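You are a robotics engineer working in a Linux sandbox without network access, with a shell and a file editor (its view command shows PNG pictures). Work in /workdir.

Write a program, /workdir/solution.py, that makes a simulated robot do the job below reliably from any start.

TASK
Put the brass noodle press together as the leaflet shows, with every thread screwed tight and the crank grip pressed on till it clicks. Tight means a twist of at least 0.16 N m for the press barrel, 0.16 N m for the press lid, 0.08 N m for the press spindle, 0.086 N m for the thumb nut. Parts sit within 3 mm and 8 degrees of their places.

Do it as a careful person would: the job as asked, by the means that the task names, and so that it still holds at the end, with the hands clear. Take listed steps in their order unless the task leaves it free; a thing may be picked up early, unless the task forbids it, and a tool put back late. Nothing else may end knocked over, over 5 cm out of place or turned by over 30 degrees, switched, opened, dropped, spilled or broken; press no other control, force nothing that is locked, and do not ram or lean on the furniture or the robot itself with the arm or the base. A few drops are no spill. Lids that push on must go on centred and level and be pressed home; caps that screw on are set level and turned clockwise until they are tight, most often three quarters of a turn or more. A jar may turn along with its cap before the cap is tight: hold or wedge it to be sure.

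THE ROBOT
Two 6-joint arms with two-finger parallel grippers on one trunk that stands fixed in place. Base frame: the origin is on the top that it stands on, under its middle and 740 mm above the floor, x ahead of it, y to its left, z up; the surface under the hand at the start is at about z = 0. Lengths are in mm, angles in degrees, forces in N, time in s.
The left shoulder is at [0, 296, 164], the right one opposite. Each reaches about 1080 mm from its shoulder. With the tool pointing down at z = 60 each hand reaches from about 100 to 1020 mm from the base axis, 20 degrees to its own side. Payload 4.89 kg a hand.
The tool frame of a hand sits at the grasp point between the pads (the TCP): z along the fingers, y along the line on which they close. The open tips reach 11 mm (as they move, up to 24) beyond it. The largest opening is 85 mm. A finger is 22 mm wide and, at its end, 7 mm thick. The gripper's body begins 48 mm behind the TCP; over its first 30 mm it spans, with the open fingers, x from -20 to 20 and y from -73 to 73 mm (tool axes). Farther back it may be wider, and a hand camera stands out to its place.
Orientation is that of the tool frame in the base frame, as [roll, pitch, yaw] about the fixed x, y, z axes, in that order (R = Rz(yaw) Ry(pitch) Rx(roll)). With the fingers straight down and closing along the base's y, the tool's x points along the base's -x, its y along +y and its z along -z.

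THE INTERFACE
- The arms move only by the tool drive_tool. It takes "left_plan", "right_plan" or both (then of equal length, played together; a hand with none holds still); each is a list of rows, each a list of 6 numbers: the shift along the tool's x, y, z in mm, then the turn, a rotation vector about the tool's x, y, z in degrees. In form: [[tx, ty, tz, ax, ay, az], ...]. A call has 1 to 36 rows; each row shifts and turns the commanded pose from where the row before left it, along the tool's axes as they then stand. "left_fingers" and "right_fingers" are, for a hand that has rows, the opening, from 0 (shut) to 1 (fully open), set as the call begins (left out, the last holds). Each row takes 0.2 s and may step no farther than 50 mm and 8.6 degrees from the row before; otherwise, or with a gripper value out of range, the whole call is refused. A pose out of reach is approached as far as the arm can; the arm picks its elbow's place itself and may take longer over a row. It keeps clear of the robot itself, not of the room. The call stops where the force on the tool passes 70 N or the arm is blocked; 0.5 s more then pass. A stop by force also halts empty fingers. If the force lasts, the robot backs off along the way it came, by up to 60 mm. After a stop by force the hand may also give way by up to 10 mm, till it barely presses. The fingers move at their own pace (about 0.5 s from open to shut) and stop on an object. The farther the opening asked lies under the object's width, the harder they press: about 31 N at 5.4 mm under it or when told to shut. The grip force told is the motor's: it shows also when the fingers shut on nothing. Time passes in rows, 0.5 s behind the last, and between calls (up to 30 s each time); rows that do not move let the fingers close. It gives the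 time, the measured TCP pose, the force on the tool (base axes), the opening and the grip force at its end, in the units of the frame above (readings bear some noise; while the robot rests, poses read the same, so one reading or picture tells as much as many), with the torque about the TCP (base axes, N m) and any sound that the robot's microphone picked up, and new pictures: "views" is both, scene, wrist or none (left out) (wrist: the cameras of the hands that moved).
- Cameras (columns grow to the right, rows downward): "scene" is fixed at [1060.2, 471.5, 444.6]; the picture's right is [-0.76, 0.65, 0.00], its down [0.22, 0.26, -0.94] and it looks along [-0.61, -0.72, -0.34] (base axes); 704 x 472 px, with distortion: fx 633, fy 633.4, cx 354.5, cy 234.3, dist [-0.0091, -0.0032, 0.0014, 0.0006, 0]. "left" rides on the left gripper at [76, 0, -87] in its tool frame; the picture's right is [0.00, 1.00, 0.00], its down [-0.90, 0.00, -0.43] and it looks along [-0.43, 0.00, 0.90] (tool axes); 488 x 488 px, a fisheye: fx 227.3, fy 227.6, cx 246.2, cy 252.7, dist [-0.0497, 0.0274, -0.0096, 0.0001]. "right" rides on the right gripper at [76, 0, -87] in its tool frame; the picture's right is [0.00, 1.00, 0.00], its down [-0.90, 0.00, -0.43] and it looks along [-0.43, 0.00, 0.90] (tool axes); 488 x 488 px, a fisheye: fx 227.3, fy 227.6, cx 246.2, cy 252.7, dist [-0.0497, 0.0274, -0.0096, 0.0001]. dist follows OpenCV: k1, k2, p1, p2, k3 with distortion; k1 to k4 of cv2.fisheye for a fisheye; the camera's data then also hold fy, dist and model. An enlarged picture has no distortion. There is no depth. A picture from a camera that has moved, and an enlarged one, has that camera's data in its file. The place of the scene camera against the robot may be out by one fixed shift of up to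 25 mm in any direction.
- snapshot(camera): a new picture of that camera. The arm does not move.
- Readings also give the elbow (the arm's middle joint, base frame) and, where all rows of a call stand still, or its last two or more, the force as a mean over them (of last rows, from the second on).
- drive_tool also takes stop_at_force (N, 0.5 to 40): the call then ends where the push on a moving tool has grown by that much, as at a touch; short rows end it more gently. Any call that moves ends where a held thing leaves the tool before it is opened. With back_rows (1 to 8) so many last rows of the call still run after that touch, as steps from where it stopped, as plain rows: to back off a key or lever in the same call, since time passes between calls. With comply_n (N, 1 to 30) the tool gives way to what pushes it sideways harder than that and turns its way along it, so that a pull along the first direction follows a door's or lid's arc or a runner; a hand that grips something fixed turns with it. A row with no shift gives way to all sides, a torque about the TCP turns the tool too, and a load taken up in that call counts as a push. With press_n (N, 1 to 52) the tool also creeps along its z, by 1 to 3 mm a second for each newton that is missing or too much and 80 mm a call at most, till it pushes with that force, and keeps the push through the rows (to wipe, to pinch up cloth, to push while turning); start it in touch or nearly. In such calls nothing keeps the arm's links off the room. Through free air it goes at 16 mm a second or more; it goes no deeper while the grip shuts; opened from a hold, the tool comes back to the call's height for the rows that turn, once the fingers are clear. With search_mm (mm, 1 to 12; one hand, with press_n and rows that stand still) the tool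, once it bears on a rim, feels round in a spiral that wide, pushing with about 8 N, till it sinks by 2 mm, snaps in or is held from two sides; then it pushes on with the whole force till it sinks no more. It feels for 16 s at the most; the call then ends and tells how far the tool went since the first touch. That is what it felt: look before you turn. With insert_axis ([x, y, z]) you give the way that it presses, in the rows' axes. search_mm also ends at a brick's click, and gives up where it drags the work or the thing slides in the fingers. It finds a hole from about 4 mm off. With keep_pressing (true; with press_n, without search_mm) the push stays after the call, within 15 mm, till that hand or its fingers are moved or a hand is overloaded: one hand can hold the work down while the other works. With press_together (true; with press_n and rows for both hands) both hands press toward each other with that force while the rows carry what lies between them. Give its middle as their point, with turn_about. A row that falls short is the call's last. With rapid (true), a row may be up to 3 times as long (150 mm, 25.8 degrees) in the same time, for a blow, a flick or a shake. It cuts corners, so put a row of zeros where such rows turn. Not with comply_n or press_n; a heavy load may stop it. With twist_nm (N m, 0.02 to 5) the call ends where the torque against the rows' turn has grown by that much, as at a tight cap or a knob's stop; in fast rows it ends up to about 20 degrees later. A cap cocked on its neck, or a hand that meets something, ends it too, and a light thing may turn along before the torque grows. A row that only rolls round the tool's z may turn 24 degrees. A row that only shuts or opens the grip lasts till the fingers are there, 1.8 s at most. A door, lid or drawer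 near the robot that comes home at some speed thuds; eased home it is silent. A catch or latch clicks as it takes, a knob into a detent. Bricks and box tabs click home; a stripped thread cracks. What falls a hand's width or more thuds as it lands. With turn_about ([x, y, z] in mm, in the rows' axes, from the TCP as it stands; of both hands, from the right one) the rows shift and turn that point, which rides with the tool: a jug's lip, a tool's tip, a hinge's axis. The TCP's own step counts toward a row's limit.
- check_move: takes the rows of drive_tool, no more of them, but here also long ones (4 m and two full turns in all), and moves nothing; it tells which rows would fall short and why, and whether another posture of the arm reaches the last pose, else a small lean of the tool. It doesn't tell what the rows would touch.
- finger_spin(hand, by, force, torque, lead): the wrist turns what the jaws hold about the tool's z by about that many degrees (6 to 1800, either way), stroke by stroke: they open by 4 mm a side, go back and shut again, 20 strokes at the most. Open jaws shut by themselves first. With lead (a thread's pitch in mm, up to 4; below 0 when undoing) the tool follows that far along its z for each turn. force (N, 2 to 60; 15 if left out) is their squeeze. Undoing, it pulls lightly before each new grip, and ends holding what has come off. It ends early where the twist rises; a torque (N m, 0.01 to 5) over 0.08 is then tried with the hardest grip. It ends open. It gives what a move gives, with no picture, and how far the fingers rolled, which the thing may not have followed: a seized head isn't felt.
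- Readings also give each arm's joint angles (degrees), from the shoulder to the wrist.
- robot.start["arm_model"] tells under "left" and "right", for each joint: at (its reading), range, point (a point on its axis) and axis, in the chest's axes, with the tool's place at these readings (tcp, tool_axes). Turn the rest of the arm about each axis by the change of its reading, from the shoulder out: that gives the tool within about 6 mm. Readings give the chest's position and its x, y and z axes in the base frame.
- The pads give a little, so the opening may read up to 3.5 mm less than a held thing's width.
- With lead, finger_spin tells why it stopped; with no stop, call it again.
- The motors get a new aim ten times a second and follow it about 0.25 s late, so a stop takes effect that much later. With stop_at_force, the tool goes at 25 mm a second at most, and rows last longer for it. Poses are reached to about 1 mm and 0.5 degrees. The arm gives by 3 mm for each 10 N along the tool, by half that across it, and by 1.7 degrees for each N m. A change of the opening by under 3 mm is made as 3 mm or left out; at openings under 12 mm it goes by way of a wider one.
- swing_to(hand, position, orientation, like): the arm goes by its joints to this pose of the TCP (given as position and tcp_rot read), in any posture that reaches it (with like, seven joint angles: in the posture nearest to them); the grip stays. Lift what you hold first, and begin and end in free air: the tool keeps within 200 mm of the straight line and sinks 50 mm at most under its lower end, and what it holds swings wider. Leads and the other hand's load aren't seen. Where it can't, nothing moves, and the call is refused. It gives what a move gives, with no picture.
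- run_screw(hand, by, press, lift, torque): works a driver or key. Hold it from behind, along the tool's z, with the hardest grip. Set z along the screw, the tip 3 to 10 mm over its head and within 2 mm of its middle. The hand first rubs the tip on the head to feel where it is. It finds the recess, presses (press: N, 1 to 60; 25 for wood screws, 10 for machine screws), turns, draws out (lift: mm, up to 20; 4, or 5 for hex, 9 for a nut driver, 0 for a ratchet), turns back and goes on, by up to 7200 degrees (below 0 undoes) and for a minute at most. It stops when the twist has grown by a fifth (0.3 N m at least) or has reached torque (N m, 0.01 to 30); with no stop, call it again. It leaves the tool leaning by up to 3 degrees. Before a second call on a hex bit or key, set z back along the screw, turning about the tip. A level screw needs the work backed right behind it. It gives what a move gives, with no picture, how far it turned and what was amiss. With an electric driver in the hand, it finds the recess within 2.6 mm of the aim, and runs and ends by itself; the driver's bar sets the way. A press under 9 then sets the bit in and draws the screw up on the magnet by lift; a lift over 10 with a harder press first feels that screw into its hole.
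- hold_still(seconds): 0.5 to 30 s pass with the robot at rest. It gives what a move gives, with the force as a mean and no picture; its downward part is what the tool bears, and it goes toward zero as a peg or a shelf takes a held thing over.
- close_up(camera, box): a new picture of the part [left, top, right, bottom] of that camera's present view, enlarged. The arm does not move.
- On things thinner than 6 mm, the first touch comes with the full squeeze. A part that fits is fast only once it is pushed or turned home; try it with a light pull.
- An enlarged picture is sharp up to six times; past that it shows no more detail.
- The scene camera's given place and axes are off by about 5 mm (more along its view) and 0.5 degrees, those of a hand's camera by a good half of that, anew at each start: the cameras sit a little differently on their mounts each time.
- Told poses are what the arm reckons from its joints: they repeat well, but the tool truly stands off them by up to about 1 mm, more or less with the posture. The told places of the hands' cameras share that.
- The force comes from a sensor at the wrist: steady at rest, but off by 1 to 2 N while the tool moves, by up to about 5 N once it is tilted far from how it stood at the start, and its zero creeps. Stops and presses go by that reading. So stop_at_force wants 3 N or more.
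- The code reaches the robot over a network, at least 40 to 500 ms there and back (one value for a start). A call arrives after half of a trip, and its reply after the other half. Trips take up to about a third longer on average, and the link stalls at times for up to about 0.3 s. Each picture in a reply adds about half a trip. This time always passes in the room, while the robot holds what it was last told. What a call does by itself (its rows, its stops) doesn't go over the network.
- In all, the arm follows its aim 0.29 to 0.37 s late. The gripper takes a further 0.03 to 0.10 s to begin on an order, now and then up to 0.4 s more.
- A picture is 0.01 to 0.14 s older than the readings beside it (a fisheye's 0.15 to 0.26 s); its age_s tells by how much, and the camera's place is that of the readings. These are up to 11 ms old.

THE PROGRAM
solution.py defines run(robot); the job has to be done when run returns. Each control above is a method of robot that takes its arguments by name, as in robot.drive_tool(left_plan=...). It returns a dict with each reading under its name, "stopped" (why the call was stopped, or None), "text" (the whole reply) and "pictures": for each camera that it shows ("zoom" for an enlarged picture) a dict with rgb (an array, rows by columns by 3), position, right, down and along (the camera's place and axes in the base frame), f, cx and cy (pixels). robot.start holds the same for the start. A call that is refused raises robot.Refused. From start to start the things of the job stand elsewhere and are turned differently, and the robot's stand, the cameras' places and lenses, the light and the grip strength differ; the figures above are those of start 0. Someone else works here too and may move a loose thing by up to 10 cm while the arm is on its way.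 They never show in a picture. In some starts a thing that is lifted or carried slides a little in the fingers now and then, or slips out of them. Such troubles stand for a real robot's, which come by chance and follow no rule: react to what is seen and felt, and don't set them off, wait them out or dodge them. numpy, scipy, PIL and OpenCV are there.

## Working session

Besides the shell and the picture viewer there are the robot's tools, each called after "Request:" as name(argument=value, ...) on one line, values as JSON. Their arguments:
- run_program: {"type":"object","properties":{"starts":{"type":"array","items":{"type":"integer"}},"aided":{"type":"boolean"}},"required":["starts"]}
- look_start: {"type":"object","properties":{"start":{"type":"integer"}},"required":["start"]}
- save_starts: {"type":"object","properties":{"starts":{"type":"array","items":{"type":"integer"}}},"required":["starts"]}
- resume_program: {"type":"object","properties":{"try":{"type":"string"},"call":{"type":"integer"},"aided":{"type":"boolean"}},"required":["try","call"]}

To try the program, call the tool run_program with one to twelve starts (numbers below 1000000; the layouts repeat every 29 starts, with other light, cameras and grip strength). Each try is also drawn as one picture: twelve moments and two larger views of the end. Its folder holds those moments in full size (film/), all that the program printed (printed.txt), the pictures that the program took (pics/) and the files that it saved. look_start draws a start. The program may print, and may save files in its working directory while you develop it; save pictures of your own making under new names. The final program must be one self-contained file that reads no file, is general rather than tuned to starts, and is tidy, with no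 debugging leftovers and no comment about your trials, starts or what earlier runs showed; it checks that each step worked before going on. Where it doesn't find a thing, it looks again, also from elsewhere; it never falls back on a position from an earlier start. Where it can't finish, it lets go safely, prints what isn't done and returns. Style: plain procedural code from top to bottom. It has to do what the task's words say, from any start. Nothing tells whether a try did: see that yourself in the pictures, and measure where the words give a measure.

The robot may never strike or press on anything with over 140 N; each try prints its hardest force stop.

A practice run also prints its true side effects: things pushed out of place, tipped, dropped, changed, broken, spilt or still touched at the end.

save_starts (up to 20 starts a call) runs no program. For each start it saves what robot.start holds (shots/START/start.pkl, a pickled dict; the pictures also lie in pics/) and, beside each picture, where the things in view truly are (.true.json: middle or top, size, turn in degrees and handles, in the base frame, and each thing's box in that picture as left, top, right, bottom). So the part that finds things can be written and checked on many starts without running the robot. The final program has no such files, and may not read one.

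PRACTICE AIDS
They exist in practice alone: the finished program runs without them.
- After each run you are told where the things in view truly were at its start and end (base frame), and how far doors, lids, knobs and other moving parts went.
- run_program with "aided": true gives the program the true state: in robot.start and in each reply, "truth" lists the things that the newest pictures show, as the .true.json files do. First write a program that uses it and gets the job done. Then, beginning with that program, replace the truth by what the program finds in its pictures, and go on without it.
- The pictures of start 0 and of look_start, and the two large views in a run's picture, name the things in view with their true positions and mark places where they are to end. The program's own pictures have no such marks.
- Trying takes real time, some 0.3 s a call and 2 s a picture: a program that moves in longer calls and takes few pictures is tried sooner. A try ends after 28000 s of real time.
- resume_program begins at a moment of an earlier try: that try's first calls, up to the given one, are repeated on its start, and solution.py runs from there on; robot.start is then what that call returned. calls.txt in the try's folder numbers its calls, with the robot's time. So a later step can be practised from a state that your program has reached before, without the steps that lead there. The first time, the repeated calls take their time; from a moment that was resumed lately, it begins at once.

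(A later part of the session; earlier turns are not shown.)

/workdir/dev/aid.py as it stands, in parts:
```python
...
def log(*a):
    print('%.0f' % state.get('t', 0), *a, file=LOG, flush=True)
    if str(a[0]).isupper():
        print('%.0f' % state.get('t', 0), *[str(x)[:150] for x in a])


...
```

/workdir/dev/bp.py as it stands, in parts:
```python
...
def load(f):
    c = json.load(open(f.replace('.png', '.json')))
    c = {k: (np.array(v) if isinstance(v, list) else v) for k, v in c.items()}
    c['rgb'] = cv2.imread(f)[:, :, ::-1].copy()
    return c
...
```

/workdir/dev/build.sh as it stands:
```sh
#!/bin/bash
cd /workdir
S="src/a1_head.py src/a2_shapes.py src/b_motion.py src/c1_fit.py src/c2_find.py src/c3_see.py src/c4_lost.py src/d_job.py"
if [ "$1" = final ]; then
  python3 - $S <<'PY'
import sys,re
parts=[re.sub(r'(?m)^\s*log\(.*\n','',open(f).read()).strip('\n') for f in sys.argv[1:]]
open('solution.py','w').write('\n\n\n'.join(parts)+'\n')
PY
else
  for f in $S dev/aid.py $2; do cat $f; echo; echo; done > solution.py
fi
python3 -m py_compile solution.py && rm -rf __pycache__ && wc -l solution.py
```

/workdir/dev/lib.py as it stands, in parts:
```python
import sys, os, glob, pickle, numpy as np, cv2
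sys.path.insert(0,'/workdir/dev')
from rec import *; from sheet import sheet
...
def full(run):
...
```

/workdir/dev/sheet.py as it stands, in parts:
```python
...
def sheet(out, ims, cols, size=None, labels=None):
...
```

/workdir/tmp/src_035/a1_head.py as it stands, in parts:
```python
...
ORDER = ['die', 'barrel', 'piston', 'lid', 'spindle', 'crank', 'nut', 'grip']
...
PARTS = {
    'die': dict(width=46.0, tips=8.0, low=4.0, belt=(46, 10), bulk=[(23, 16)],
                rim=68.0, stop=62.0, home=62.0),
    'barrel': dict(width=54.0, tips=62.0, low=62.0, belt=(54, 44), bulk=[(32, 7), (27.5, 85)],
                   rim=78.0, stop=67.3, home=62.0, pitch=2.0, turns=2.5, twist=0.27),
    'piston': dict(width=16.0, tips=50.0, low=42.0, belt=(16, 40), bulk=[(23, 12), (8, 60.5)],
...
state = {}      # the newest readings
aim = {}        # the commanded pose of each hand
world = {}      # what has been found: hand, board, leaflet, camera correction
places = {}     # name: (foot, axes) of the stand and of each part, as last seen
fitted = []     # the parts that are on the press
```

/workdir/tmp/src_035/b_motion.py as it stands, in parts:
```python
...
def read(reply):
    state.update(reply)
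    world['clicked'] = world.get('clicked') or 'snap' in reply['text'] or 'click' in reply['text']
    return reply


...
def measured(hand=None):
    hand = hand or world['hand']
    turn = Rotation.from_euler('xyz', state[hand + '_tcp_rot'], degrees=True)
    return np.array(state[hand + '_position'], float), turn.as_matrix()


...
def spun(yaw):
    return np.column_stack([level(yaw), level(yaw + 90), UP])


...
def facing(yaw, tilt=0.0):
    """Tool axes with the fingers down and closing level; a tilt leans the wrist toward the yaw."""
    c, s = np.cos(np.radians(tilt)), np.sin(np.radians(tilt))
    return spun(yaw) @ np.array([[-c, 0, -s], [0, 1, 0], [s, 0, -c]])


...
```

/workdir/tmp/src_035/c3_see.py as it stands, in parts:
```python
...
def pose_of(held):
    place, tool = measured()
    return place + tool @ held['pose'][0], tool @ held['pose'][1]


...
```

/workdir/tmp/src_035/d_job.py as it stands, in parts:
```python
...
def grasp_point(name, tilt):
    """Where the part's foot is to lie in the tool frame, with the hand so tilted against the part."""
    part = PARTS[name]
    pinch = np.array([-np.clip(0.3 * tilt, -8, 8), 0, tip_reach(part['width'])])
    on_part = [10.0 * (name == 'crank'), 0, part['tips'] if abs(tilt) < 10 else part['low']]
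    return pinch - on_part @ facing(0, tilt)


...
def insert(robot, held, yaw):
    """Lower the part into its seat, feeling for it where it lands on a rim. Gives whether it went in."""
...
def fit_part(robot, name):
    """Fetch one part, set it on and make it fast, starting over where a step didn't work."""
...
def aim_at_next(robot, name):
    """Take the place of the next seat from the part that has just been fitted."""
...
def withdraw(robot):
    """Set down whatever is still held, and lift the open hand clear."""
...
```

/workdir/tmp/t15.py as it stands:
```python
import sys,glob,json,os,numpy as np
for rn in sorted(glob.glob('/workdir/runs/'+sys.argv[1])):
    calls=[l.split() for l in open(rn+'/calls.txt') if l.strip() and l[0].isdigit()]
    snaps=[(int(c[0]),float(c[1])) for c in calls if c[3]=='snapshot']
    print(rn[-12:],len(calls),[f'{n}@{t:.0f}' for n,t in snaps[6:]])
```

Request:
run_program(starts=[112,113,114,115,116,117,118,119,120,121,122,123])

```text
start 112: the program ran to its end; ended at 748 s after 407 calls; force stops 0; side effects: none; picture: runs/036_start112/film.png
truly, at the start (base frame, mm): noodle die middle [647.0, -410.0, 20.0], turned 0.0 degrees; press piston middle [472.0, -460.0, 42.0], turned 140.0 degrees; press crank middle [635.0, 31.0, 36.0], turned 90.0 degrees; press barrel middle [518.0, -279.0, 55.0], turned -79.0 degrees; press lid middle [423.0, -152.0, 26.0], turned -65.0 degrees; press spindle middle [719.0, 84.0, 42.0], turned -67.0 degrees; thumb nut middle [567.0, 92.0, 20.0], turned 99.0 degrees; crank grip middle [534.0, 3.0, 32.0], turned 117.0 degrees; press stand middle [565.0, -160.0, 40.0], turned 90.0 degrees; tambi press work board middle [555.0, -160.0, 20.0], turned 90.0 degrees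; tambi press leaflet middle [239.0, -120.0, 133.0], turned 93.0 degrees
truly, at the end (base frame, mm): noodle die middle [559.0, -150.0, 80.0], turned 28.0 degrees; press piston middle [559.0, -150.0, 118.0], turned 128.0 degrees; press crank middle [550.0, -120.0, 204.0], turned 107.0 degrees; press barrel middle [559.0, -150.0, 115.0], turned -88.0 degrees; press lid middle [559.0, -150.0, 161.0], turned 84.0 degrees; press spindle middle [559.0, -150.0, 180.0], turned 18.0 degrees; thumb nut middle [559.0, -150.0, 206.0], turned 160.0 degrees; crank grip middle [568.0, -95.0, 56.0], turned 82.0 degrees; press stand middle [559.0, -150.0, 50.0], turned 92.0 degrees; tambi press work board middle [555.0, -160.0, 20.0], turned 90.0 degrees
Not fitted: grip

start 113: the program ran to its end; ended at 524 s after 313 calls; force stops 0; side effects: none; picture: runs/036_start113/film.png
truly, at the start (base frame, mm): noodle die middle [715.0, -426.0, 20.0], turned 62.0 degrees; press piston middle [612.0, -317.0, 42.0], turned -16.0 degrees; press crank middle [635.0, 31.0, 36.0], turned 90.0 degrees; press barrel middle [428.0, -168.0, 55.0], turned 132.0 degrees; press lid middle [435.0, -318.0, 26.0], turned -32.0 degrees; press spindle middle [462.0, 174.0, 42.0], turned 111.0 degrees; thumb nut middle [561.0, 25.0, 20.0], turned 96.0 degrees; crank grip middle [512.0, 101.0, 32.0], turned 117.0 degrees; tambi press leaflet middle [208.0, -149.0, 133.0], turned 95.0 degrees; press stand middle [565.0, -160.0, 40.0], turned 90.0 degrees; tambi press work board middle [555.0, -160.0, 20.0], turned 90.0 degrees; maize cup middle [280.0, -680.0, 168.0], turned -90.0 degrees
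truly, at the end (base frame, mm): noodle die middle [566.0, -160.0, 70.0], turned 86.0 degrees; press piston middle [566.0, -159.0, 108.0], turned 1.0 degrees; press crank middle [566.0, -129.0, 194.0], turned 88.0 degrees; press barrel middle [566.0, -160.0, 105.0], turned 106.0 degrees; press lid middle [566.0, -160.0, 151.0], turned 143.0 degrees; press spindle middle [566.0, -160.0, 170.0], turned 179.0 degrees; thumb nut middle [566.0, -160.0, 196.0], turned -137.0 degrees; crank grip middle [568.0, -96.0, 208.0], turned 99.0 degrees; press stand middle [566.0, -160.0, 40.0], turned 90.0 degrees; tambi press work board middle [555.0, -160.0, 20.0], turned 90.0 degrees; tambi press leaflet middle [222.0, -151.0, 133.0], turned 97.0 degrees
The press is assembled.

start 114: the program ran to its end; ended at 509 s after 312 calls; force stops 0; side effects: none; picture: runs/036_start114/film.png
truly, at the start (base frame, mm): noodle die middle [678.0, -209.0, 20.0], turned 104.0 degrees; press piston middle [642.0, -345.0, 42.0], turned 103.0 degrees; press crank middle [635.0, -19.0, 36.0], turned 90.0 degrees; press barrel middle [476.0, -525.0, 55.0], turned -1.0 degrees; press lid middle [472.0, -447.0, 26.0], turned 7.0 degrees; press spindle middle [438.0, -84.0, 42.0], turned 21.0 degrees; thumb nut middle [589.0, 68.0, 20.0], turned 148.0 degrees; crank grip middle [591.0, -15.0, 32.0], turned -90.0 degrees; press stand middle [565.0, -210.0, 40.0], turned 90.0 degrees; tambi press work board middle [555.0, -210.0, 20.0], turned 90.0 degrees; tambi press leaflet middle [242.0, -237.0, 133.0], turned 98.0 degrees
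truly, at the end (base frame, mm): noodle die middle [565.0, -210.0, 70.0], turned 105.0 degrees; press piston middle [566.0, -210.0, 108.0], turned 117.0 degrees; press crank middle [567.0, -179.0, 194.0], turned 87.0 degrees; press barrel middle [565.0, -210.0, 105.0], turned 5.0 degrees; press lid middle [565.0, -210.0, 151.0], turned -164.0 degrees; press spindle middle [565.0, -210.0, 170.0], turned 88.0 degrees; thumb nut middle [565.0, -210.0, 196.0], turned -137.0 degrees; crank grip middle [569.0, -146.0, 208.0], turned -101.0 degrees; press stand middle [565.0, -210.0, 40.0], turned 90.0 degrees; tambi press work board middle [555.0, -210.0, 20.0], turned 90.0 degrees; tambi press leaflet middle [242.0, -237.0, 133.0], turned 98.0 degrees
The press is assembled.

start 115: the program ran to its end; ended at 581 s after 317 calls; force stops 0; side effects: none; picture: runs/036_start115/film.png
truly, at the start (base frame, mm): noodle die middle [687.0, -230.0, 20.0], turned 155.0 degrees; press piston middle [416.0, -375.0, 42.0], turned -71.0 degrees; press crank middle [635.0, 31.0, 36.0], turned 90.0 degrees; press barrel middle [708.0, -48.0, 55.0], turned -21.0 degrees; press lid middle [444.0, -289.0, 26.0], turned 136.0 degrees; press spindle middle [696.0, -136.0, 42.0], turned -159.0 degrees; thumb nut middle [546.0, 49.0, 20.0], turned -174.0 degrees; crank grip middle [545.0, 120.0, 32.0], turned 90.0 degrees; press stand middle [565.0, -160.0, 40.0], turned 90.0 degrees; tambi press work board middle [555.0, -160.0, 20.0], turned 90.0 degrees; tambi press leaflet middle [212.0, -157.0, 133.0], turned 89.0 degrees
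truly, at the end (base frame, mm): noodle die middle [565.0, -159.0, 70.0], turned 171.0 degrees; press piston middle [566.0, -159.0, 108.0], turned -44.0 degrees; press crank middle [567.0, -128.0, 194.0], turned 86.0 degrees; press barrel middle [565.0, -159.0, 105.0], turned -51.0 degrees; press lid middle [565.0, -159.0, 151.0], turned -56.0 degrees; press spindle middle [565.0, -159.0, 170.0], turned -3.0 degrees; thumb nut middle [565.0, -159.0, 196.0], turned -169.0 degrees; crank grip middle [570.0, -96.0, 208.0], turned 57.0 degrees; press stand middle [565.0, -159.0, 40.0], turned 90.0 degrees; tambi press work board middle [555.0, -160.0, 20.0], turned 90.0 degrees; tambi press leaflet middle [220.0, -160.0, 133.0], turned 91.0 degrees
The press is assembled.

start 116: the program ran to its end; ended at 589 s after 314 calls; force stops 0; side effects: none; picture: runs/036_start116/film.png
truly, at the start (base frame, mm): noodle die middle [415.0, -226.0, 20.0], turned -76.0 degrees; press piston middle [708.0, -222.0, 42.0], turned -47.0 degrees; press crank middle [635.0, 31.0, 36.0], turned 90.0 degrees; press barrel middle [657.0, -334.0, 55.0], turned 30.0 degrees; press lid middle [436.0, -407.0, 26.0], turned -44.0 degrees; press spindle middle [513.0, 168.0, 42.0], turned -100.0 degrees; thumb nut middle [569.0, 61.0, 20.0], turned -164.0 degrees; crank grip middle [545.0, 120.0, 32.0], turned 90.0 degrees; press stand middle [565.0, -160.0, 40.0], turned 90.0 degrees; tambi press work board middle [555.0, -160.0, 20.0], turned 90.0 degrees; maize cup middle [280.0, -680.0, 168.0], turned -90.0 degrees
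truly, at the end (base frame, mm): noodle die middle [566.0, -161.0, 70.0], turned -72.0 degrees; press piston middle [566.0, -161.0, 108.0], turned -39.0 degrees; press crank middle [567.0, -129.0, 194.0], turned 88.0 degrees; press barrel middle [566.0, -160.0, 105.0], turned 67.0 degrees; press lid middle [566.0, -160.0, 151.0], turned 144.0 degrees; press spindle middle [566.0, -160.0, 170.0], turned -90.0 degrees; thumb nut middle [566.0, -160.0, 196.0], turned -71.0 degrees; crank grip middle [567.0, -97.0, 208.0], turned 72.0 degrees; press stand middle [566.0, -160.0, 40.0], turned 90.0 degrees; tambi press work board middle [555.0, -160.0, 20.0], turned 90.0 degrees; tambi press leaflet middle [235.0, -130.0, 133.0], turned 86.0 degrees
The press is assembled.

start 117: the program ran to its end; ended at 687 s after 325 calls; force stops 0; side effects: none; picture: runs/036_start117/film.png
truly, at the start (base frame, mm): noodle die middle [552.0, -29.0, 20.0], turned 73.0 degrees; press piston middle [567.0, -265.0, 42.0], turned 93.0 degrees; press crank middle [635.0, 31.0, 36.0], turned 90.0 degrees; press barrel middle [432.0, -442.0, 55.0], turned 79.0 degrees; press lid middle [569.0, -491.0, 26.0], turned 97.0 degrees; press spindle middle [620.0, -276.0, 42.0], turned -27.0 degrees; thumb nut middle [567.0, 50.0, 20.0], turned -69.0 degrees; crank grip middle [509.0, 42.0, 32.0], turned -95.0 degrees; press stand middle [565.0, -160.0, 40.0], turned 90.0 degrees; tambi press work board middle [555.0, -160.0, 20.0], turned 90.0 degrees; tambi press leaflet middle [228.0, -124.0, 133.0], turned 91.0 degrees; maize cup middle [280.0, -680.0, 168.0], turned -90.0 degrees
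truly, at the end (base frame, mm): noodle die middle [566.0, -159.0, 70.0], turned 45.0 degrees; press piston middle [566.0, -158.0, 108.0], turned 104.0 degrees; press crank middle [567.0, -128.0, 194.0], turned 87.0 degrees; press barrel middle [566.0, -159.0, 105.0], turned 40.0 degrees; press lid middle [566.0, -159.0, 151.0], turned -82.0 degrees; press spindle middle [566.0, -159.0, 170.0], turned 87.0 degrees; thumb nut middle [566.0, -159.0, 196.0], turned 45.0 degrees; crank grip middle [569.0, -95.0, 208.0], turned -110.0 degrees; press stand middle [566.0, -159.0, 40.0], turned 90.0 degrees; tambi press work board middle [555.0, -160.0, 20.0], turned 90.0 degrees; tambi press leaflet middle [228.0, -124.0, 133.0], turned 91.0 degrees
The press is assembled.

start 118: the program ran to its end; ended at 547 s after 318 calls; force stops 0; side effects: none; picture: runs/036_start118/film.png
truly, at the start (base frame, mm): noodle die middle [644.0, -473.0, 20.0], turned -126.0 degrees; press piston middle [420.0, -206.0, 42.0], turned 69.0 degrees; press crank middle [635.0, 31.0, 36.0], turned 90.0 degrees; press barrel middle [421.0, -12.0, 55.0], turned 6.0 degrees; press lid middle [453.0, -111.0, 26.0], turned -106.0 degrees; press spindle middle [575.0, 210.0, 30.0], turned 39.0 degrees; thumb nut middle [535.0, 60.0, 20.0], turned 90.0 degrees; crank grip middle [509.0, 113.0, 32.0], turned -179.0 degrees; press stand middle [565.0, -160.0, 40.0], turned 90.0 degrees; tambi press work board middle [555.0, -160.0, 20.0], turned 90.0 degrees; tambi press leaflet middle [245.0, -108.0, 133.0], turned 89.0 degrees
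truly, at the end (base frame, mm): noodle die middle [565.0, -160.0, 70.0], turned -98.0 degrees; press piston middle [566.0, -160.0, 108.0], turned 69.0 degrees; press crank middle [566.0, -128.0, 194.0], turned 88.0 degrees; press barrel middle [565.0, -160.0, 105.0], turned -36.0 degrees; press lid middle [565.0, -160.0, 151.0], turned 43.0 degrees; press spindle middle [565.0, -160.0, 170.0], turned 90.0 degrees; thumb nut middle [565.0, -160.0, 196.0], turned 153.0 degrees; crank grip middle [567.0, -96.0, 208.0], turned 162.0 degrees; press stand middle [565.0, -160.0, 40.0], turned 90.0 degrees; tambi press work board middle [555.0, -160.0, 20.0], turned 90.0 degrees; tambi press leaflet middle [245.0, -108.0, 133.0], turned 89.0 degrees
The press is assembled.

start 119: the program ran to its end; ended at 602 s after 357 calls; force stops 0; side effects: none; picture: runs/036_start119/film.png
truly, at the start (base frame, mm): noodle die middle [402.0, -228.0, 20.0], turned -162.0 degrees; press piston middle [724.0, -361.0, 42.0], turned -167.0 degrees; press crank middle [635.0, 31.0, 36.0], turned 90.0 degrees; press barrel middle [643.0, -295.0, 55.0], turned -77.0 degrees; press lid middle [478.0, -418.0, 26.0], turned -134.0 degrees; press spindle middle [436.0, 125.0, 42.0], turned -166.0 degrees; thumb nut middle [598.0, 112.0, 20.0], turned 3.0 degrees; crank grip middle [581.0, 1.0, 32.0], turned 90.0 degrees; tambi press leaflet middle [215.0, -136.0, 133.0], turned 83.0 degrees; press stand middle [565.0, -160.0, 40.0], turned 90.0 degrees; tambi press work board middle [555.0, -160.0, 20.0], turned 90.0 degrees
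truly, at the end (base frame, mm): noodle die middle [566.0, -160.0, 70.0], turned -105.0 degrees; press piston middle [565.0, -159.0, 108.0], turned -152.0 degrees; press crank middle [567.0, -129.0, 194.0], turned 86.0 degrees; press barrel middle [565.0, -160.0, 105.0], turned -85.0 degrees; press lid middle [565.0, -160.0, 151.0], turned 42.0 degrees; press spindle middle [565.0, -160.0, 170.0], turned -93.0 degrees; thumb nut middle [565.0, -160.0, 196.0], turned 80.0 degrees; crank grip middle [570.0, -96.0, 208.0], turned 83.0 degrees; press stand middle [565.0, -160.0, 40.0], turned 90.0 degrees; tambi press work board middle [555.0, -160.0, 20.0], turned 90.0 degrees; tambi press leaflet middle [230.0, -138.0, 133.0], turned 86.0 degrees
The press is assembled.

start 120: the program ran to its end; ended at 572 s after 299 calls; force stops 0; side effects: none; picture: runs/036_start120/film.png
truly, at the start (base frame, mm): noodle die middle [618.0, -409.0, 20.0], turned -134.0 degrees; press piston middle [721.0, -377.0, 42.0], turned -5.0 degrees; press crank middle [635.0, 31.0, 36.0], turned 90.0 degrees; press barrel middle [560.0, -284.0, 55.0], turned -159.0 degrees; press lid middle [446.0, -365.0, 26.0], turned -8.0 degrees; press spindle middle [676.0, -126.0, 42.0], turned 88.0 degrees; thumb nut middle [532.0, 99.0, 20.0], turned -150.0 degrees; crank grip middle [574.0, 98.0, 32.0], turned 1.0 degrees; maize cup middle [280.0, -680.0, 168.0], turned -90.0 degrees; press stand middle [565.0, -160.0, 40.0], turned 90.0 degrees; tambi press work board middle [555.0, -160.0, 20.0], turned 90.0 degrees; tambi press leaflet middle [253.0, -131.0, 133.0], turned 86.0 degrees
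truly, at the end (base frame, mm): noodle die middle [565.0, -160.0, 70.0], turned -110.0 degrees; press piston middle [566.0, -160.0, 108.0], turned 16.0 degrees; press crank middle [566.0, -129.0, 194.0], turned 88.0 degrees; press barrel middle [565.0, -160.0, 105.0], turned -168.0 degrees; press lid middle [565.0, -160.0, 151.0], turned 176.0 degrees; press spindle middle [565.0, -160.0, 170.0], turned -91.0 degrees; thumb nut middle [565.0, -160.0, 196.0], turned -73.0 degrees; crank grip middle [567.0, -96.0, 208.0], turned 30.0 degrees; press stand middle [565.0, -160.0, 40.0], turned 90.0 degrees; tambi press work board middle [555.0, -160.0, 20.0], turned 90.0 degrees; tambi press leaflet middle [254.0, -131.0, 133.0], turned 86.0 degrees
The press is assembled.

start 121: the program ran to its end; ended at 536 s after 323 calls; force stops 0; side effects: none; picture: runs/036_start121/film.png
truly, at the start (base frame, mm): noodle die middle [641.0, -361.0, 20.0], turned 15.0 degrees; press piston middle [720.0, -417.0, 42.0], turned -173.0 degrees; press crank middle [635.0, 31.0, 36.0], turned 90.0 degrees; press barrel middle [405.0, -145.0, 55.0], turned 118.0 degrees; press lid middle [495.0, -464.0, 26.0], turned -163.0 degrees; press spindle middle [681.0, -26.0, 42.0], turned 38.0 degrees; thumb nut middle [578.0, 9.0, 20.0], turned -130.0 degrees; crank grip middle [499.0, 31.0, 32.0], turned 87.0 degrees; tambi press leaflet middle [232.0, -191.0, 133.0], turned 88.0 degrees; press stand middle [565.0, -160.0, 40.0], turned 90.0 degrees; tambi press work board middle [555.0, -160.0, 20.0], turned 90.0 degrees; maize cup middle [280.0, -680.0, 168.0], turned -90.0 degrees; bean cup middle [130.0, -680.0, 168.0], turned -90.0 degrees
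truly, at the end (base frame, mm): noodle die middle [565.0, -160.0, 70.0], turned 36.0 degrees; press piston middle [565.0, -160.0, 108.0], turned -154.0 degrees; press crank middle [566.0, -129.0, 194.0], turned 88.0 degrees; press barrel middle [565.0, -160.0, 105.0], turned 88.0 degrees; press lid middle [565.0, -160.0, 151.0], turned 19.0 degrees; press spindle middle [565.0, -160.0, 170.0], turned 178.0 degrees; thumb nut middle [565.0, -160.0, 196.0], turned -44.0 degrees; crank grip middle [568.0, -96.0, 208.0], turned 58.0 degrees; press stand middle [565.0, -160.0, 40.0], turned 90.0 degrees; tambi press work board middle [555.0, -160.0, 20.0], turned 90.0 degrees; tambi press leaflet middle [232.0, -191.0, 133.0], turned 88.0 degrees
The press is assembled.

start 122: the program ran to its end; ended at 509 s after 304 calls; force stops 0; side effects: none; picture: runs/036_start122/film.png
truly, at the start (base frame, mm): noodle die middle [503.0, -508.0, 20.0], turned 90.0 degrees; press piston middle [403.0, -369.0, 42.0], turned 178.0 degrees; press crank middle [635.0, 31.0, 36.0], turned 90.0 degrees; press barrel middle [712.0, -422.0, 55.0], turned 92.0 degrees; press lid middle [718.0, -215.0, 26.0], turned -87.0 degrees; press spindle middle [619.0, -278.0, 42.0], turned -15.0 degrees; thumb nut middle [515.0, 11.0, 20.0], turned -46.0 degrees; crank grip middle [595.0, 93.0, 32.0], turned 38.0 degrees; press stand middle [565.0, -160.0, 40.0], turned 90.0 degrees; tambi press work board middle [555.0, -160.0, 20.0], turned 90.0 degrees; maize cup middle [280.0, -680.0, 168.0], turned -90.0 degrees; tambi press leaflet middle [226.0, -111.0, 133.0], turned 100.0 degrees
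truly, at the end (base frame, mm): noodle die middle [565.0, -159.0, 70.0], turned 132.0 degrees; press piston middle [565.0, -159.0, 108.0], turned -154.0 degrees; press crank middle [566.0, -128.0, 194.0], turned 87.0 degrees; press barrel middle [565.0, -160.0, 105.0], turned 95.0 degrees; press lid middle [565.0, -160.0, 151.0], turned 77.0 degrees; press spindle middle [565.0, -160.0, 170.0], turned 89.0 degrees; thumb nut middle [565.0, -160.0, 196.0], turned 18.0 degrees; crank grip middle [568.0, -96.0, 208.0], turned 24.0 degrees; press stand middle [565.0, -160.0, 40.0], turned 90.0 degrees; tambi press work board middle [555.0, -160.0, 20.0], turned 90.0 degrees; tambi press leaflet middle [226.0, -111.0, 133.0], turned 100.0 degrees
The press is assembled.

start 123: the program ran to its end; ended at 537 s after 301 calls; force stops 0; side effects: none; picture: runs/036_start123/film.png
truly, at the start (base frame, mm): noodle die middle [520.0, -334.0, 20.0], turned -18.0 degrees; press piston middle [703.0, -209.0, 42.0], turned -53.0 degrees; press crank middle [635.0, 31.0, 36.0], turned 90.0 degrees; press barrel middle [437.0, -412.0, 55.0], turned 94.0 degrees; press lid middle [697.0, -333.0, 26.0], turned 171.0 degrees; press spindle middle [649.0, 138.0, 42.0], turned 180.0 degrees; thumb nut middle [499.0, 102.0, 20.0], turned -21.0 degrees; crank grip middle [583.0, 19.0, 32.0], turned 123.0 degrees; tambi press leaflet middle [233.0, -154.0, 133.0], turned 91.0 degrees; press stand middle [565.0, -160.0, 40.0], turned 90.0 degrees; tambi press work board middle [555.0, -160.0, 20.0], turned 90.0 degrees; maize cup middle [280.0, -680.0, 168.0], turned -90.0 degrees; bean cup middle [130.0, -680.0, 168.0], turned -90.0 degrees
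truly, at the end (base frame, mm): noodle die middle [565.0, -161.0, 70.0], turned 2.0 degrees; press piston middle [565.0, -160.0, 108.0], turned -46.0 degrees; press crank middle [566.0, -129.0, 194.0], turned 88.0 degrees; press barrel middle [565.0, -160.0, 105.0], turned 104.0 degrees; press lid middle [565.0, -160.0, 151.0], turned -15.0 degrees; press spindle middle [565.0, -160.0, 170.0], turned -91.0 degrees; thumb nut middle [565.0, -160.0, 196.0], turned 54.0 degrees; crank grip middle [567.0, -97.0, 208.0], turned 114.0 degrees; press stand middle [565.0, -160.0, 40.0], turned 90.0 degrees; tambi press work board middle [555.0, -160.0, 20.0], turned 90.0 degrees; tambi press leaflet middle [233.0, -154.0, 133.0], turned 91.0 degrees
The press is assembled.
```

View /workdir/runs/036_start112/film.png

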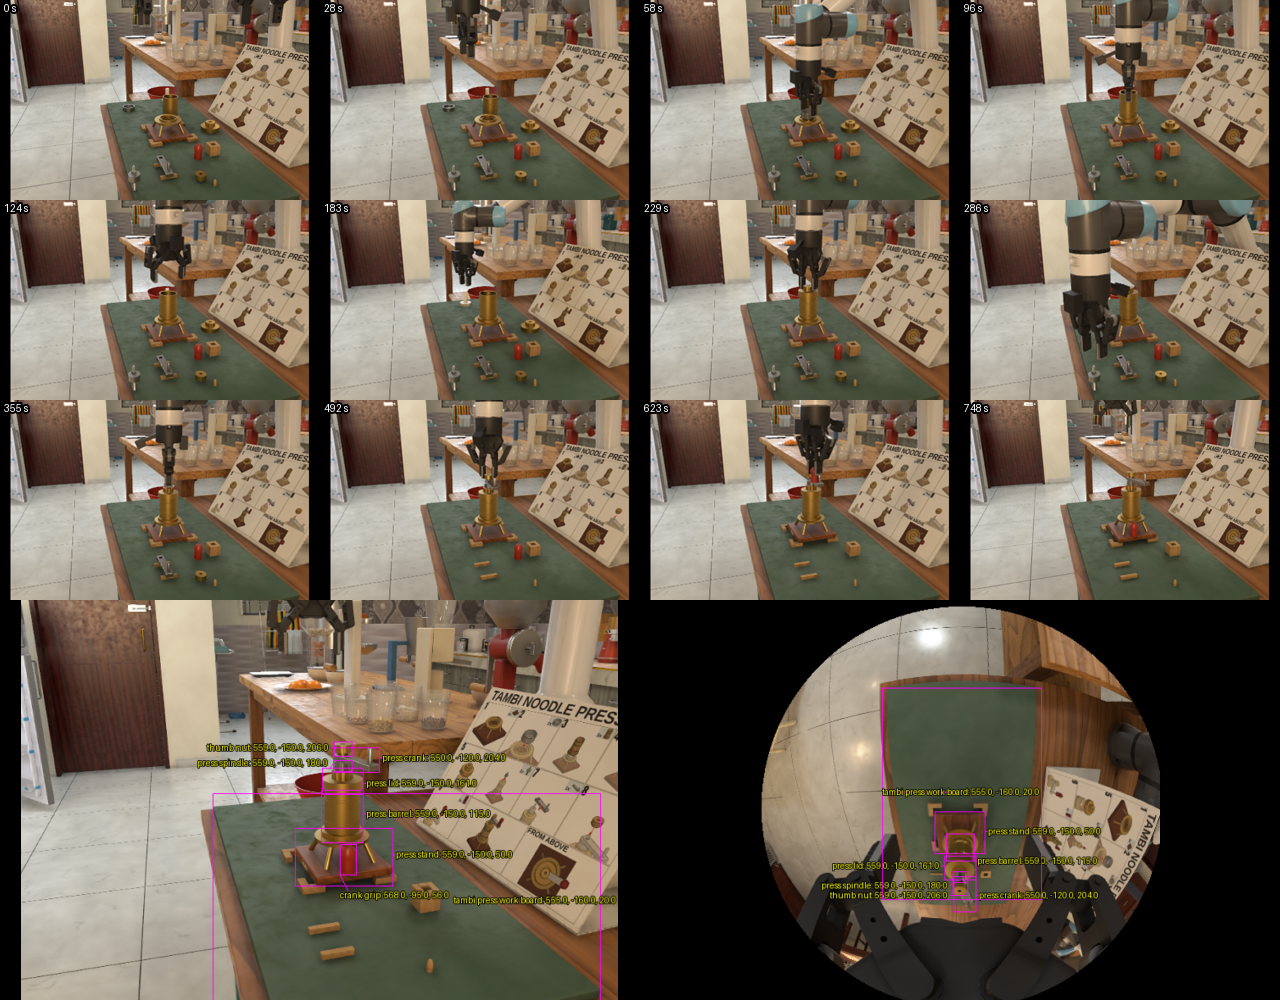

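```bash
cd /workdir; cat > tmp/t20.py <<'E'
import sys,glob,json,os,numpy as np,cv2
rn='/workdir/runs/'+sys.argv[1]; a,b=int(sys.argv[2]),int(sys.argv[3]); S=int(sys.argv[4]) if len(sys.argv)>4 else 175
files=[f for f in sorted(glob.glob(rn+'/pics/*_zoom.png')+glob.glob(rn+'/pics/*_right.png')) if a<=int(os.path.basename(f)[:3])<=b]
ims=[]
for f in files:
    im=cv2.resize(cv2.imread(f),(S,S),interpolation=cv2.INTER_AREA); z=json.load(open(f[:-3]+'json'))['position'][2]
    cv2.putText(im,f'#{os.path.basename(f)[:3]} z{z:.0f}',(2,14),0,0.45,(0,255,255),1,cv2.LINE_AA); ims.append(im)
n=1400//S
ims+=[np.zeros_like(ims[0])]*(-len(ims)%n)
cv2.imwrite('/workdir/tmp/sheet.png',np.vstack([np.hstack(ims[k:k+n]) for k in range(0,len(ims),n)])); print(len(files))
E
ls runs/036_start112/pics/*.png | tail -1; python3 tmp/t15.py '036_*'; python3 tmp/t20.py 036_start112 225 500
```

```text
runs/036_start112/pics/453_right.png
036_start112 407 ['35@42', '92@133', '94@136', '96@141', '98@146', '383@704', '385@707', '387@712', '389@717', '391@721', '393@724', '396@730', '398@734', '401@738', '403@741', '406@744']
036_start113 313 ['35@41']
036_start114 312 ['34@39']
036_start115 317 ['35@48']
036_start116 314 ['34@44', '56@76', '58@78', '60@82', '62@86']
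036_start117 325 ['35@55', '57@93', '59@97', '61@102', '63@107']
036_start118 318 ['34@47']
036_start119 357 ['35@39', '40@46', '42@48', '44@52', '46@55']
036_start120 299 ['35@50']
036_start121 323 ['34@43']
036_start122 304 ['35@44']
036_start123 301 ['35@44']
50
```

View /workdir/tmp/sheet.png

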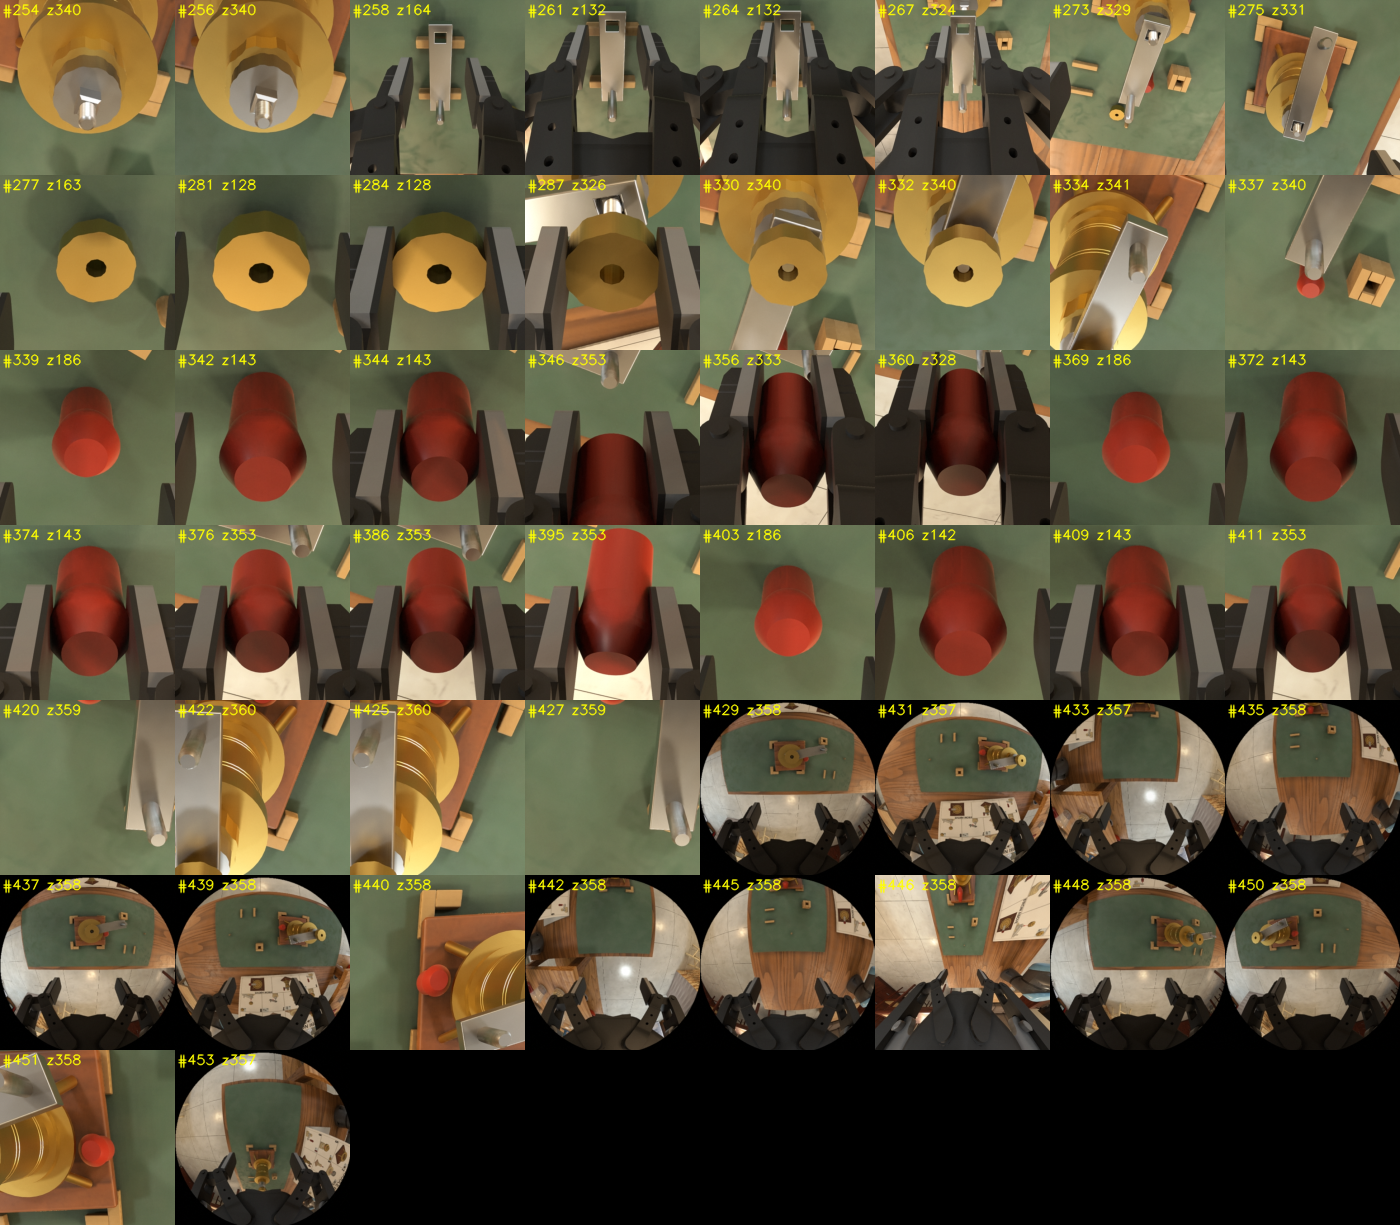

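```bash
cd /workdir; sed -n 255,385p runs/036_start112/calls.txt | awk '{printf "%s:%s%s ", $1,$2,($4=="drive_tool"?"":"*")} END{print ""}'
```

```text
255:441.7 256:442.9 257:446.2 258:447.3 259:450.8 260:452.0 261:455.7 262:456.8 263:460.1 264:461.2 265:464.6 266:465.7 267:469.0 268:470.1 269:473.5 270:475.0 271:478.6 272:479.7 273:483.1 274:484.2 275:487.7 276:488.8 277:492.1 278:493.7 279:497.0 280:498.1 281:503.5 282:504.4 283:505.4 284:506.3 285:507.2 286:508.1 287:509.1 288:510.8 289:512.5 290:512.6* 291:515.4 292:515.4* 293:516.9 294:516.9* 295:519.7 296:519.7* 297:522.5 298:522.5* 299:523.6 300:525.9 301:525.9* 302:527.1 303:527.1* 304:530.8 305:530.9* 306:537.8 307:540.1 308:541.9 309:543.1 310:560.5 311:561.7 312:563.6 313:565.1 314:565.2* 315:566.5 316:567.6 317:569.1 318:569.2* 319:570.4 320:571.5 321:575.1 322:576.1 323:577.0 324:578.2 325:579.7 326:580.9 327:580.9* 328:582.0 329:584.1 330:584.2* 331:585.4 332:585.4* 333:589.3 334:589.3* 335:590.9 336:593.5 337:595.2 338:596.4 339:613.7 340:614.9 341:616.6 342:618.2 343:618.2* 344:619.8 345:622.6 346:624.3 347:625.6 348:641.7 349:643.8 350:645.3 351:645.4* 352:653.2 353:655.4 354:656.3 355:657.5 356:659.0 357:660.8 358:660.8* 359:661.9 360:664.0 361:664.0* 362:665.0 363:666.2 364:666.2* 365:670.5 366:670.5* 367:672.1 368:676.1 369:677.2 370:678.9 371:680.5 372:683.0 373:684.3 374:686.2 375:686.3* 376:689.0 377:689.1* 378:694.4 379:694.4* 380:697.2 381:697.3* 382:704.0 383:704.1* 384:707.3 385:707.3* 
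```

```bash
cd /workdir; python3 tmp/t20.py 036_start112 344 360 350; dev/build.sh; cat dev/aid.py | head -90
```

```text
4
1758 solution.py


# ================================================================ development aids
import pickle
RECORD = []
LOG = open('log.txt', 'w')


def log(*a):
    print('%.0f' % state.get('t', 0), *a, file=LOG, flush=True)
    if str(a[0]).isupper():
        print('%.0f' % state.get('t', 0), *[str(x)[:150] for x in a])


def truth(name):
    for t in state.get('truth') or []:
        if t['name'].endswith(name):
            return t


def miss(name, pose):
    t = truth(name)
    if t is None:
        return None
    c = np.array(t['centre'], float)
    foot = np.r_[c[:2] - (31.3 * level(t['yaw'])[:2] if name == 'crank' else 0), t['foot_top_z'][0]]
    return 'err %s tilt %s' % ((pose[0] - foot).round(1), t['tilt'])


class Recorder:
    def __init__(self, robot):
        self.robot, self.start, self.Refused = robot, robot.start, robot.Refused
        self.tag = ''
        self.keep('start', {}, robot.start)

    def keep(self, method, kw, r):
        e = {k: v for k, v in r.items() if k != 'pictures'}
        e.update(method=method, kw=kw, tag=TAG[-1], pictures={})
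        for k, c in (r.get('pictures') or {}).items():
            e['pictures'][k] = dict(c, rgb=cv2.imencode('.png', c['rgb'])[1].tobytes())
        RECORD.append(e)
        extra = [l for l in r['text'].split('\n') if not l.startswith(('t:', 'left_', 'right_', 'chest')) and 'joints allow' not in l]
        if method == 'drive_tool' and (r['stopped'] or extra):
            print('%.0f' % r['t'], '   .', {k: v for k, v in kw.items() if 'plan' not in k}, ' / '.join(extra).replace('; the commanded pose now lies on the row\'s line, as far along as the tool got', '').replace(' (right hand)', '')[:300], file=LOG, flush=True)

    def __getattr__(self, method):
        def call(**kw):
            kw = {k: v for k, v in kw.items() if v is not None}
            r = getattr(self.robot, method)(**kw)
            self.keep(method, kw, r)
            return r
        return call


TAG = ['']


def tagged(fn):
    def wrapped(*a, **k):
        what = [x if isinstance(x, str) else x['name'] for x in a if isinstance(x, str) or (isinstance(x, dict) and 'name' in x)]
        TAG.append(' '.join([fn.__name__] + what))
        try:
            return fn(*a, **k)
        finally:
            TAG.pop()
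    return wrapped


for _n in [n for n in list(globals()) if n.startswith('see_') or n in ('search', 'look_around', 'calibrate', 'survey')]:
    globals()[_n] = tagged(globals()[_n])
_run = run


def run(robot):
    try:
        _run(Recorder(robot))
    except Exception:
        import traceback
        print(traceback.format_exc(), file=LOG, flush=True)
        print('CRASH', traceback.format_exc()[-120:])
    finally:
        pickle.dump(RECORD, open('record.pkl', 'wb'))
```

View /workdir/tmp/sheet.png

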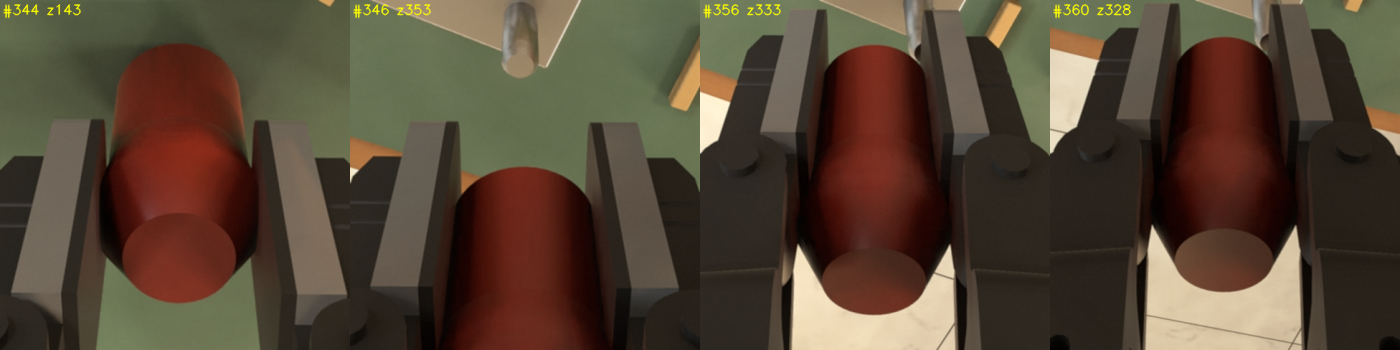

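Request:
run_program(starts=[112], aided=true)

```text
start 112: the program ran to its end; ended at 508 s after 306 calls; force stops 0; side effects: none; picture: runs/037_start112/film.png
truly, at the start (base frame, mm): noodle die middle [647.0, -410.0, 20.0], turned 0.0 degrees; press piston middle [472.0, -460.0, 42.0], turned 140.0 degrees; press crank middle [635.0, 31.0, 36.0], turned 90.0 degrees; press barrel middle [518.0, -279.0, 55.0], turned -79.0 degrees; press lid middle [423.0, -152.0, 26.0], turned -65.0 degrees; press spindle middle [719.0, 84.0, 42.0], turned -67.0 degrees; thumb nut middle [567.0, 92.0, 20.0], turned 99.0 degrees; crank grip middle [534.0, 3.0, 32.0], turned 117.0 degrees; press stand middle [565.0, -160.0, 40.0], turned 90.0 degrees; tambi press work board middle [555.0, -160.0, 20.0], turned 90.0 degrees; tambi press leaflet middle [239.0, -120.0, 133.0], turned 93.0 degrees
truly, at the end (base frame, mm): noodle die middle [565.0, -159.0, 70.0], turned 25.0 degrees; press piston middle [566.0, -159.0, 108.0], turned 177.0 degrees; press crank middle [567.0, -128.0, 194.0], turned 87.0 degrees; press barrel middle [565.0, -160.0, 105.0], turned -89.0 degrees; press lid middle [565.0, -160.0, 151.0], turned 87.0 degrees; press spindle middle [565.0, -160.0, 170.0], turned -2.0 degrees; thumb nut middle [565.0, -160.0, 196.0], turned 133.0 degrees; crank grip middle [569.0, -96.0, 208.0], turned 106.0 degrees; press stand middle [565.0, -160.0, 40.0], turned 90.0 degrees; tambi press work board middle [555.0, -160.0, 20.0], turned 90.0 degrees; tambi press leaflet middle [239.0, -120.0, 133.0], turned 93.0 degrees
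The press is assembled.
```

```bash
cd /workdir; grep -n "grip\|pin\|target" runs/037_start112/log.txt | tail -14 | cut -c1-190; cat > dev/mkresume.py <<'E'
"""dev/mkresume.py DEVRUN PART: a hook that sets the state up as it is with PART carried over its seat"""
import sys,base64; sys.path.insert(0,'/workdir/dev')
from lib import *
G=full('/workdir/runs/'+sys.argv[1]); name=sys.argv[2]
W={k:v for k,v in G['world'].items()}
W['lens']={k:(v.tolist() if hasattr(v,'tolist') and k!='axes' else v) for k,v in W['lens'].items() if k not in('rgb',)}
def plain(v):
    if isinstance(v,np.ndarray): return 'np.array(%r)'%v.round(5).tolist()
    if isinstance(v,dict): return '{'+','.join('%r:%s'%(k,plain(x)) for k,x in v.items())+'}'
    if isinstance(v,tuple): return '('+','.join(plain(x) for x in v)+',)'
    if isinstance(v,np.generic): return repr(v.item())
    return repr(v)
open('/workdir/tmp/resume_hook.py','w').write('''
_pick = pick
def _resumed(robot):
    global pick
    name = %r
    read(robot.start); world.update(%s)
    for hand in ('left', 'right'): aim[hand] = measured(hand)
    for t in state['truth']: log('truth', t['name'], t['centre'], t.get('tilt'))
    places['stand'] = (world['target'], np.eye(3))
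    world['overviews'], world['first posts'], world['crank yaw'] = [], np.zeros((0, 4)), world['board'][1]
    for other in ORDER[:ORDER.index(name)]:
        fitted.append(other); places[other] = (np.r_[world['target'][:2], PARTS[other]['home']], spun(world['board'][1] - 2))
    held = dict(name=name, tilt=0.0, pose=(grasp_point(name, 0), facing(0).T), share=0.85)
    world['target'] = pose_of(held)[0]
    places[name] = (np.array([534., 3, 12]), np.eye(3))
    def first(robot, n, tried):
        global pick
        pick = _pick
        return held
    pick = first
    for other in ORDER[ORDER.index(name):]:
        if not fit_part(robot, other): break
        fitted.append(other); aim_at_next(robot, other)
    withdraw(robot); print('fitted', fitted[-1])
_run = _resumed
'''%(name,plain(W)))
E
python3 dev/mkresume.py 037_start112 grip; dev/build.sh dev tmp/resume_hook.py
```

```text
95:321 stroke spindle 2147 False [ 564.7 -159.7  140.1] [0.5, -0.2, -0.3] -0.13 26.0
104:336 on press spindle [ 0.2   0.05 -0.42] lean 0.1 0.7
105:336 target [ 564.57 -159.52  199.18] 87.0904332105532
115:366 target [ 564.57 -159.52  199.18] 87.0904332105532
139:474 pin [568.4 -95.4 210.1] 0.68 86.3
140:474 target [568.38 -95.4  210.13] 87.0904332105532
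141:477 loose grip [533.6   2.8  11.4] 0.88 err [-0.4 -0.2 -0.6] tilt 0
142:480 loose grip [534.1   3.1  11.6] 0.86 err [ 0.1  0.1 -0.4] tilt 0
143:480 centre grip yaw 30 tilt 0 opening 38.6 [ 0.31  0.04 -0.  ]
144:482 taken grip 0.8 lean 0.5 in tool [-0.39  0.12 46.2 ]
145:486 held grip [-0.1 -0.2 -0.1] lean 0.5 0.76 err [-0.   0.3 -0.5] tilt 1
146:491 down grip [-0.08 -0.   -0.65] [0.5, -0.3, 2.7]
150:507 on press grip [ 0.13 -0.18 -0.14] lean 0.1 0.77
151:507 target [568.38 -95.4  210.13] 87.0904332105532
1785 solution.py
```

Request:
resume_program(try="036_start112", call=305, aided=true)

```text
start 112: the program ran to its end; ended at 674 s after 57 calls; force stops 0; side effects: none; picture: runs/038_start112/film.png
truly, at the start (base frame, mm): noodle die middle [647.0, -410.0, 20.0], turned 0.0 degrees; press piston middle [472.0, -460.0, 42.0], turned 140.0 degrees; press crank middle [635.0, 31.0, 36.0], turned 90.0 degrees; press barrel middle [518.0, -279.0, 55.0], turned -79.0 degrees; press lid middle [423.0, -152.0, 26.0], turned -65.0 degrees; press spindle middle [719.0, 84.0, 42.0], turned -67.0 degrees; thumb nut middle [567.0, 92.0, 20.0], turned 99.0 degrees; crank grip middle [534.0, 3.0, 32.0], turned 117.0 degrees; press stand middle [565.0, -160.0, 40.0], turned 90.0 degrees; tambi press work board middle [555.0, -160.0, 20.0], turned 90.0 degrees; tambi press leaflet middle [239.0, -120.0, 133.0], turned 93.0 degrees
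truly, at the end (base frame, mm): noodle die middle [565.0, -159.0, 70.0], turned 25.0 degrees; press piston middle [565.0, -159.0, 108.0], turned 126.0 degrees; press crank middle [568.0, -128.0, 194.0], turned 84.0 degrees; press barrel middle [565.0, -159.0, 105.0], turned -90.0 degrees; press lid middle [565.0, -159.0, 151.0], turned 82.0 degrees; press spindle middle [565.0, -159.0, 170.0], turned -5.0 degrees; thumb nut middle [565.0, -159.0, 196.0], turned 135.0 degrees; crank grip middle [572.0, -96.0, 208.0], turned 96.0 degrees; press stand middle [565.0, -159.0, 40.0], turned 90.0 degrees; tambi press work board middle [555.0, -160.0, 20.0], turned 90.0 degrees; tambi press leaflet middle [239.0, -120.0, 133.0], turned 93.0 degrees
532 SLID grip [ 5.2 -0.  27.4] lean 3.8 0.65 err [ 2.3  0.7 -3.2] tilt 3
564 NOT IN grip [3.4 0.2 3.9]
568 SLID grip [-2.   0.2  3.2] lean 6.5 0.7 err [-1.7 -0.3  1.3] tilt 6
596 NOT IN grip [ 1.9 -0.3  7.5]
625 NOT IN grip [3.1 0.6 7.3]
fitted grip
```

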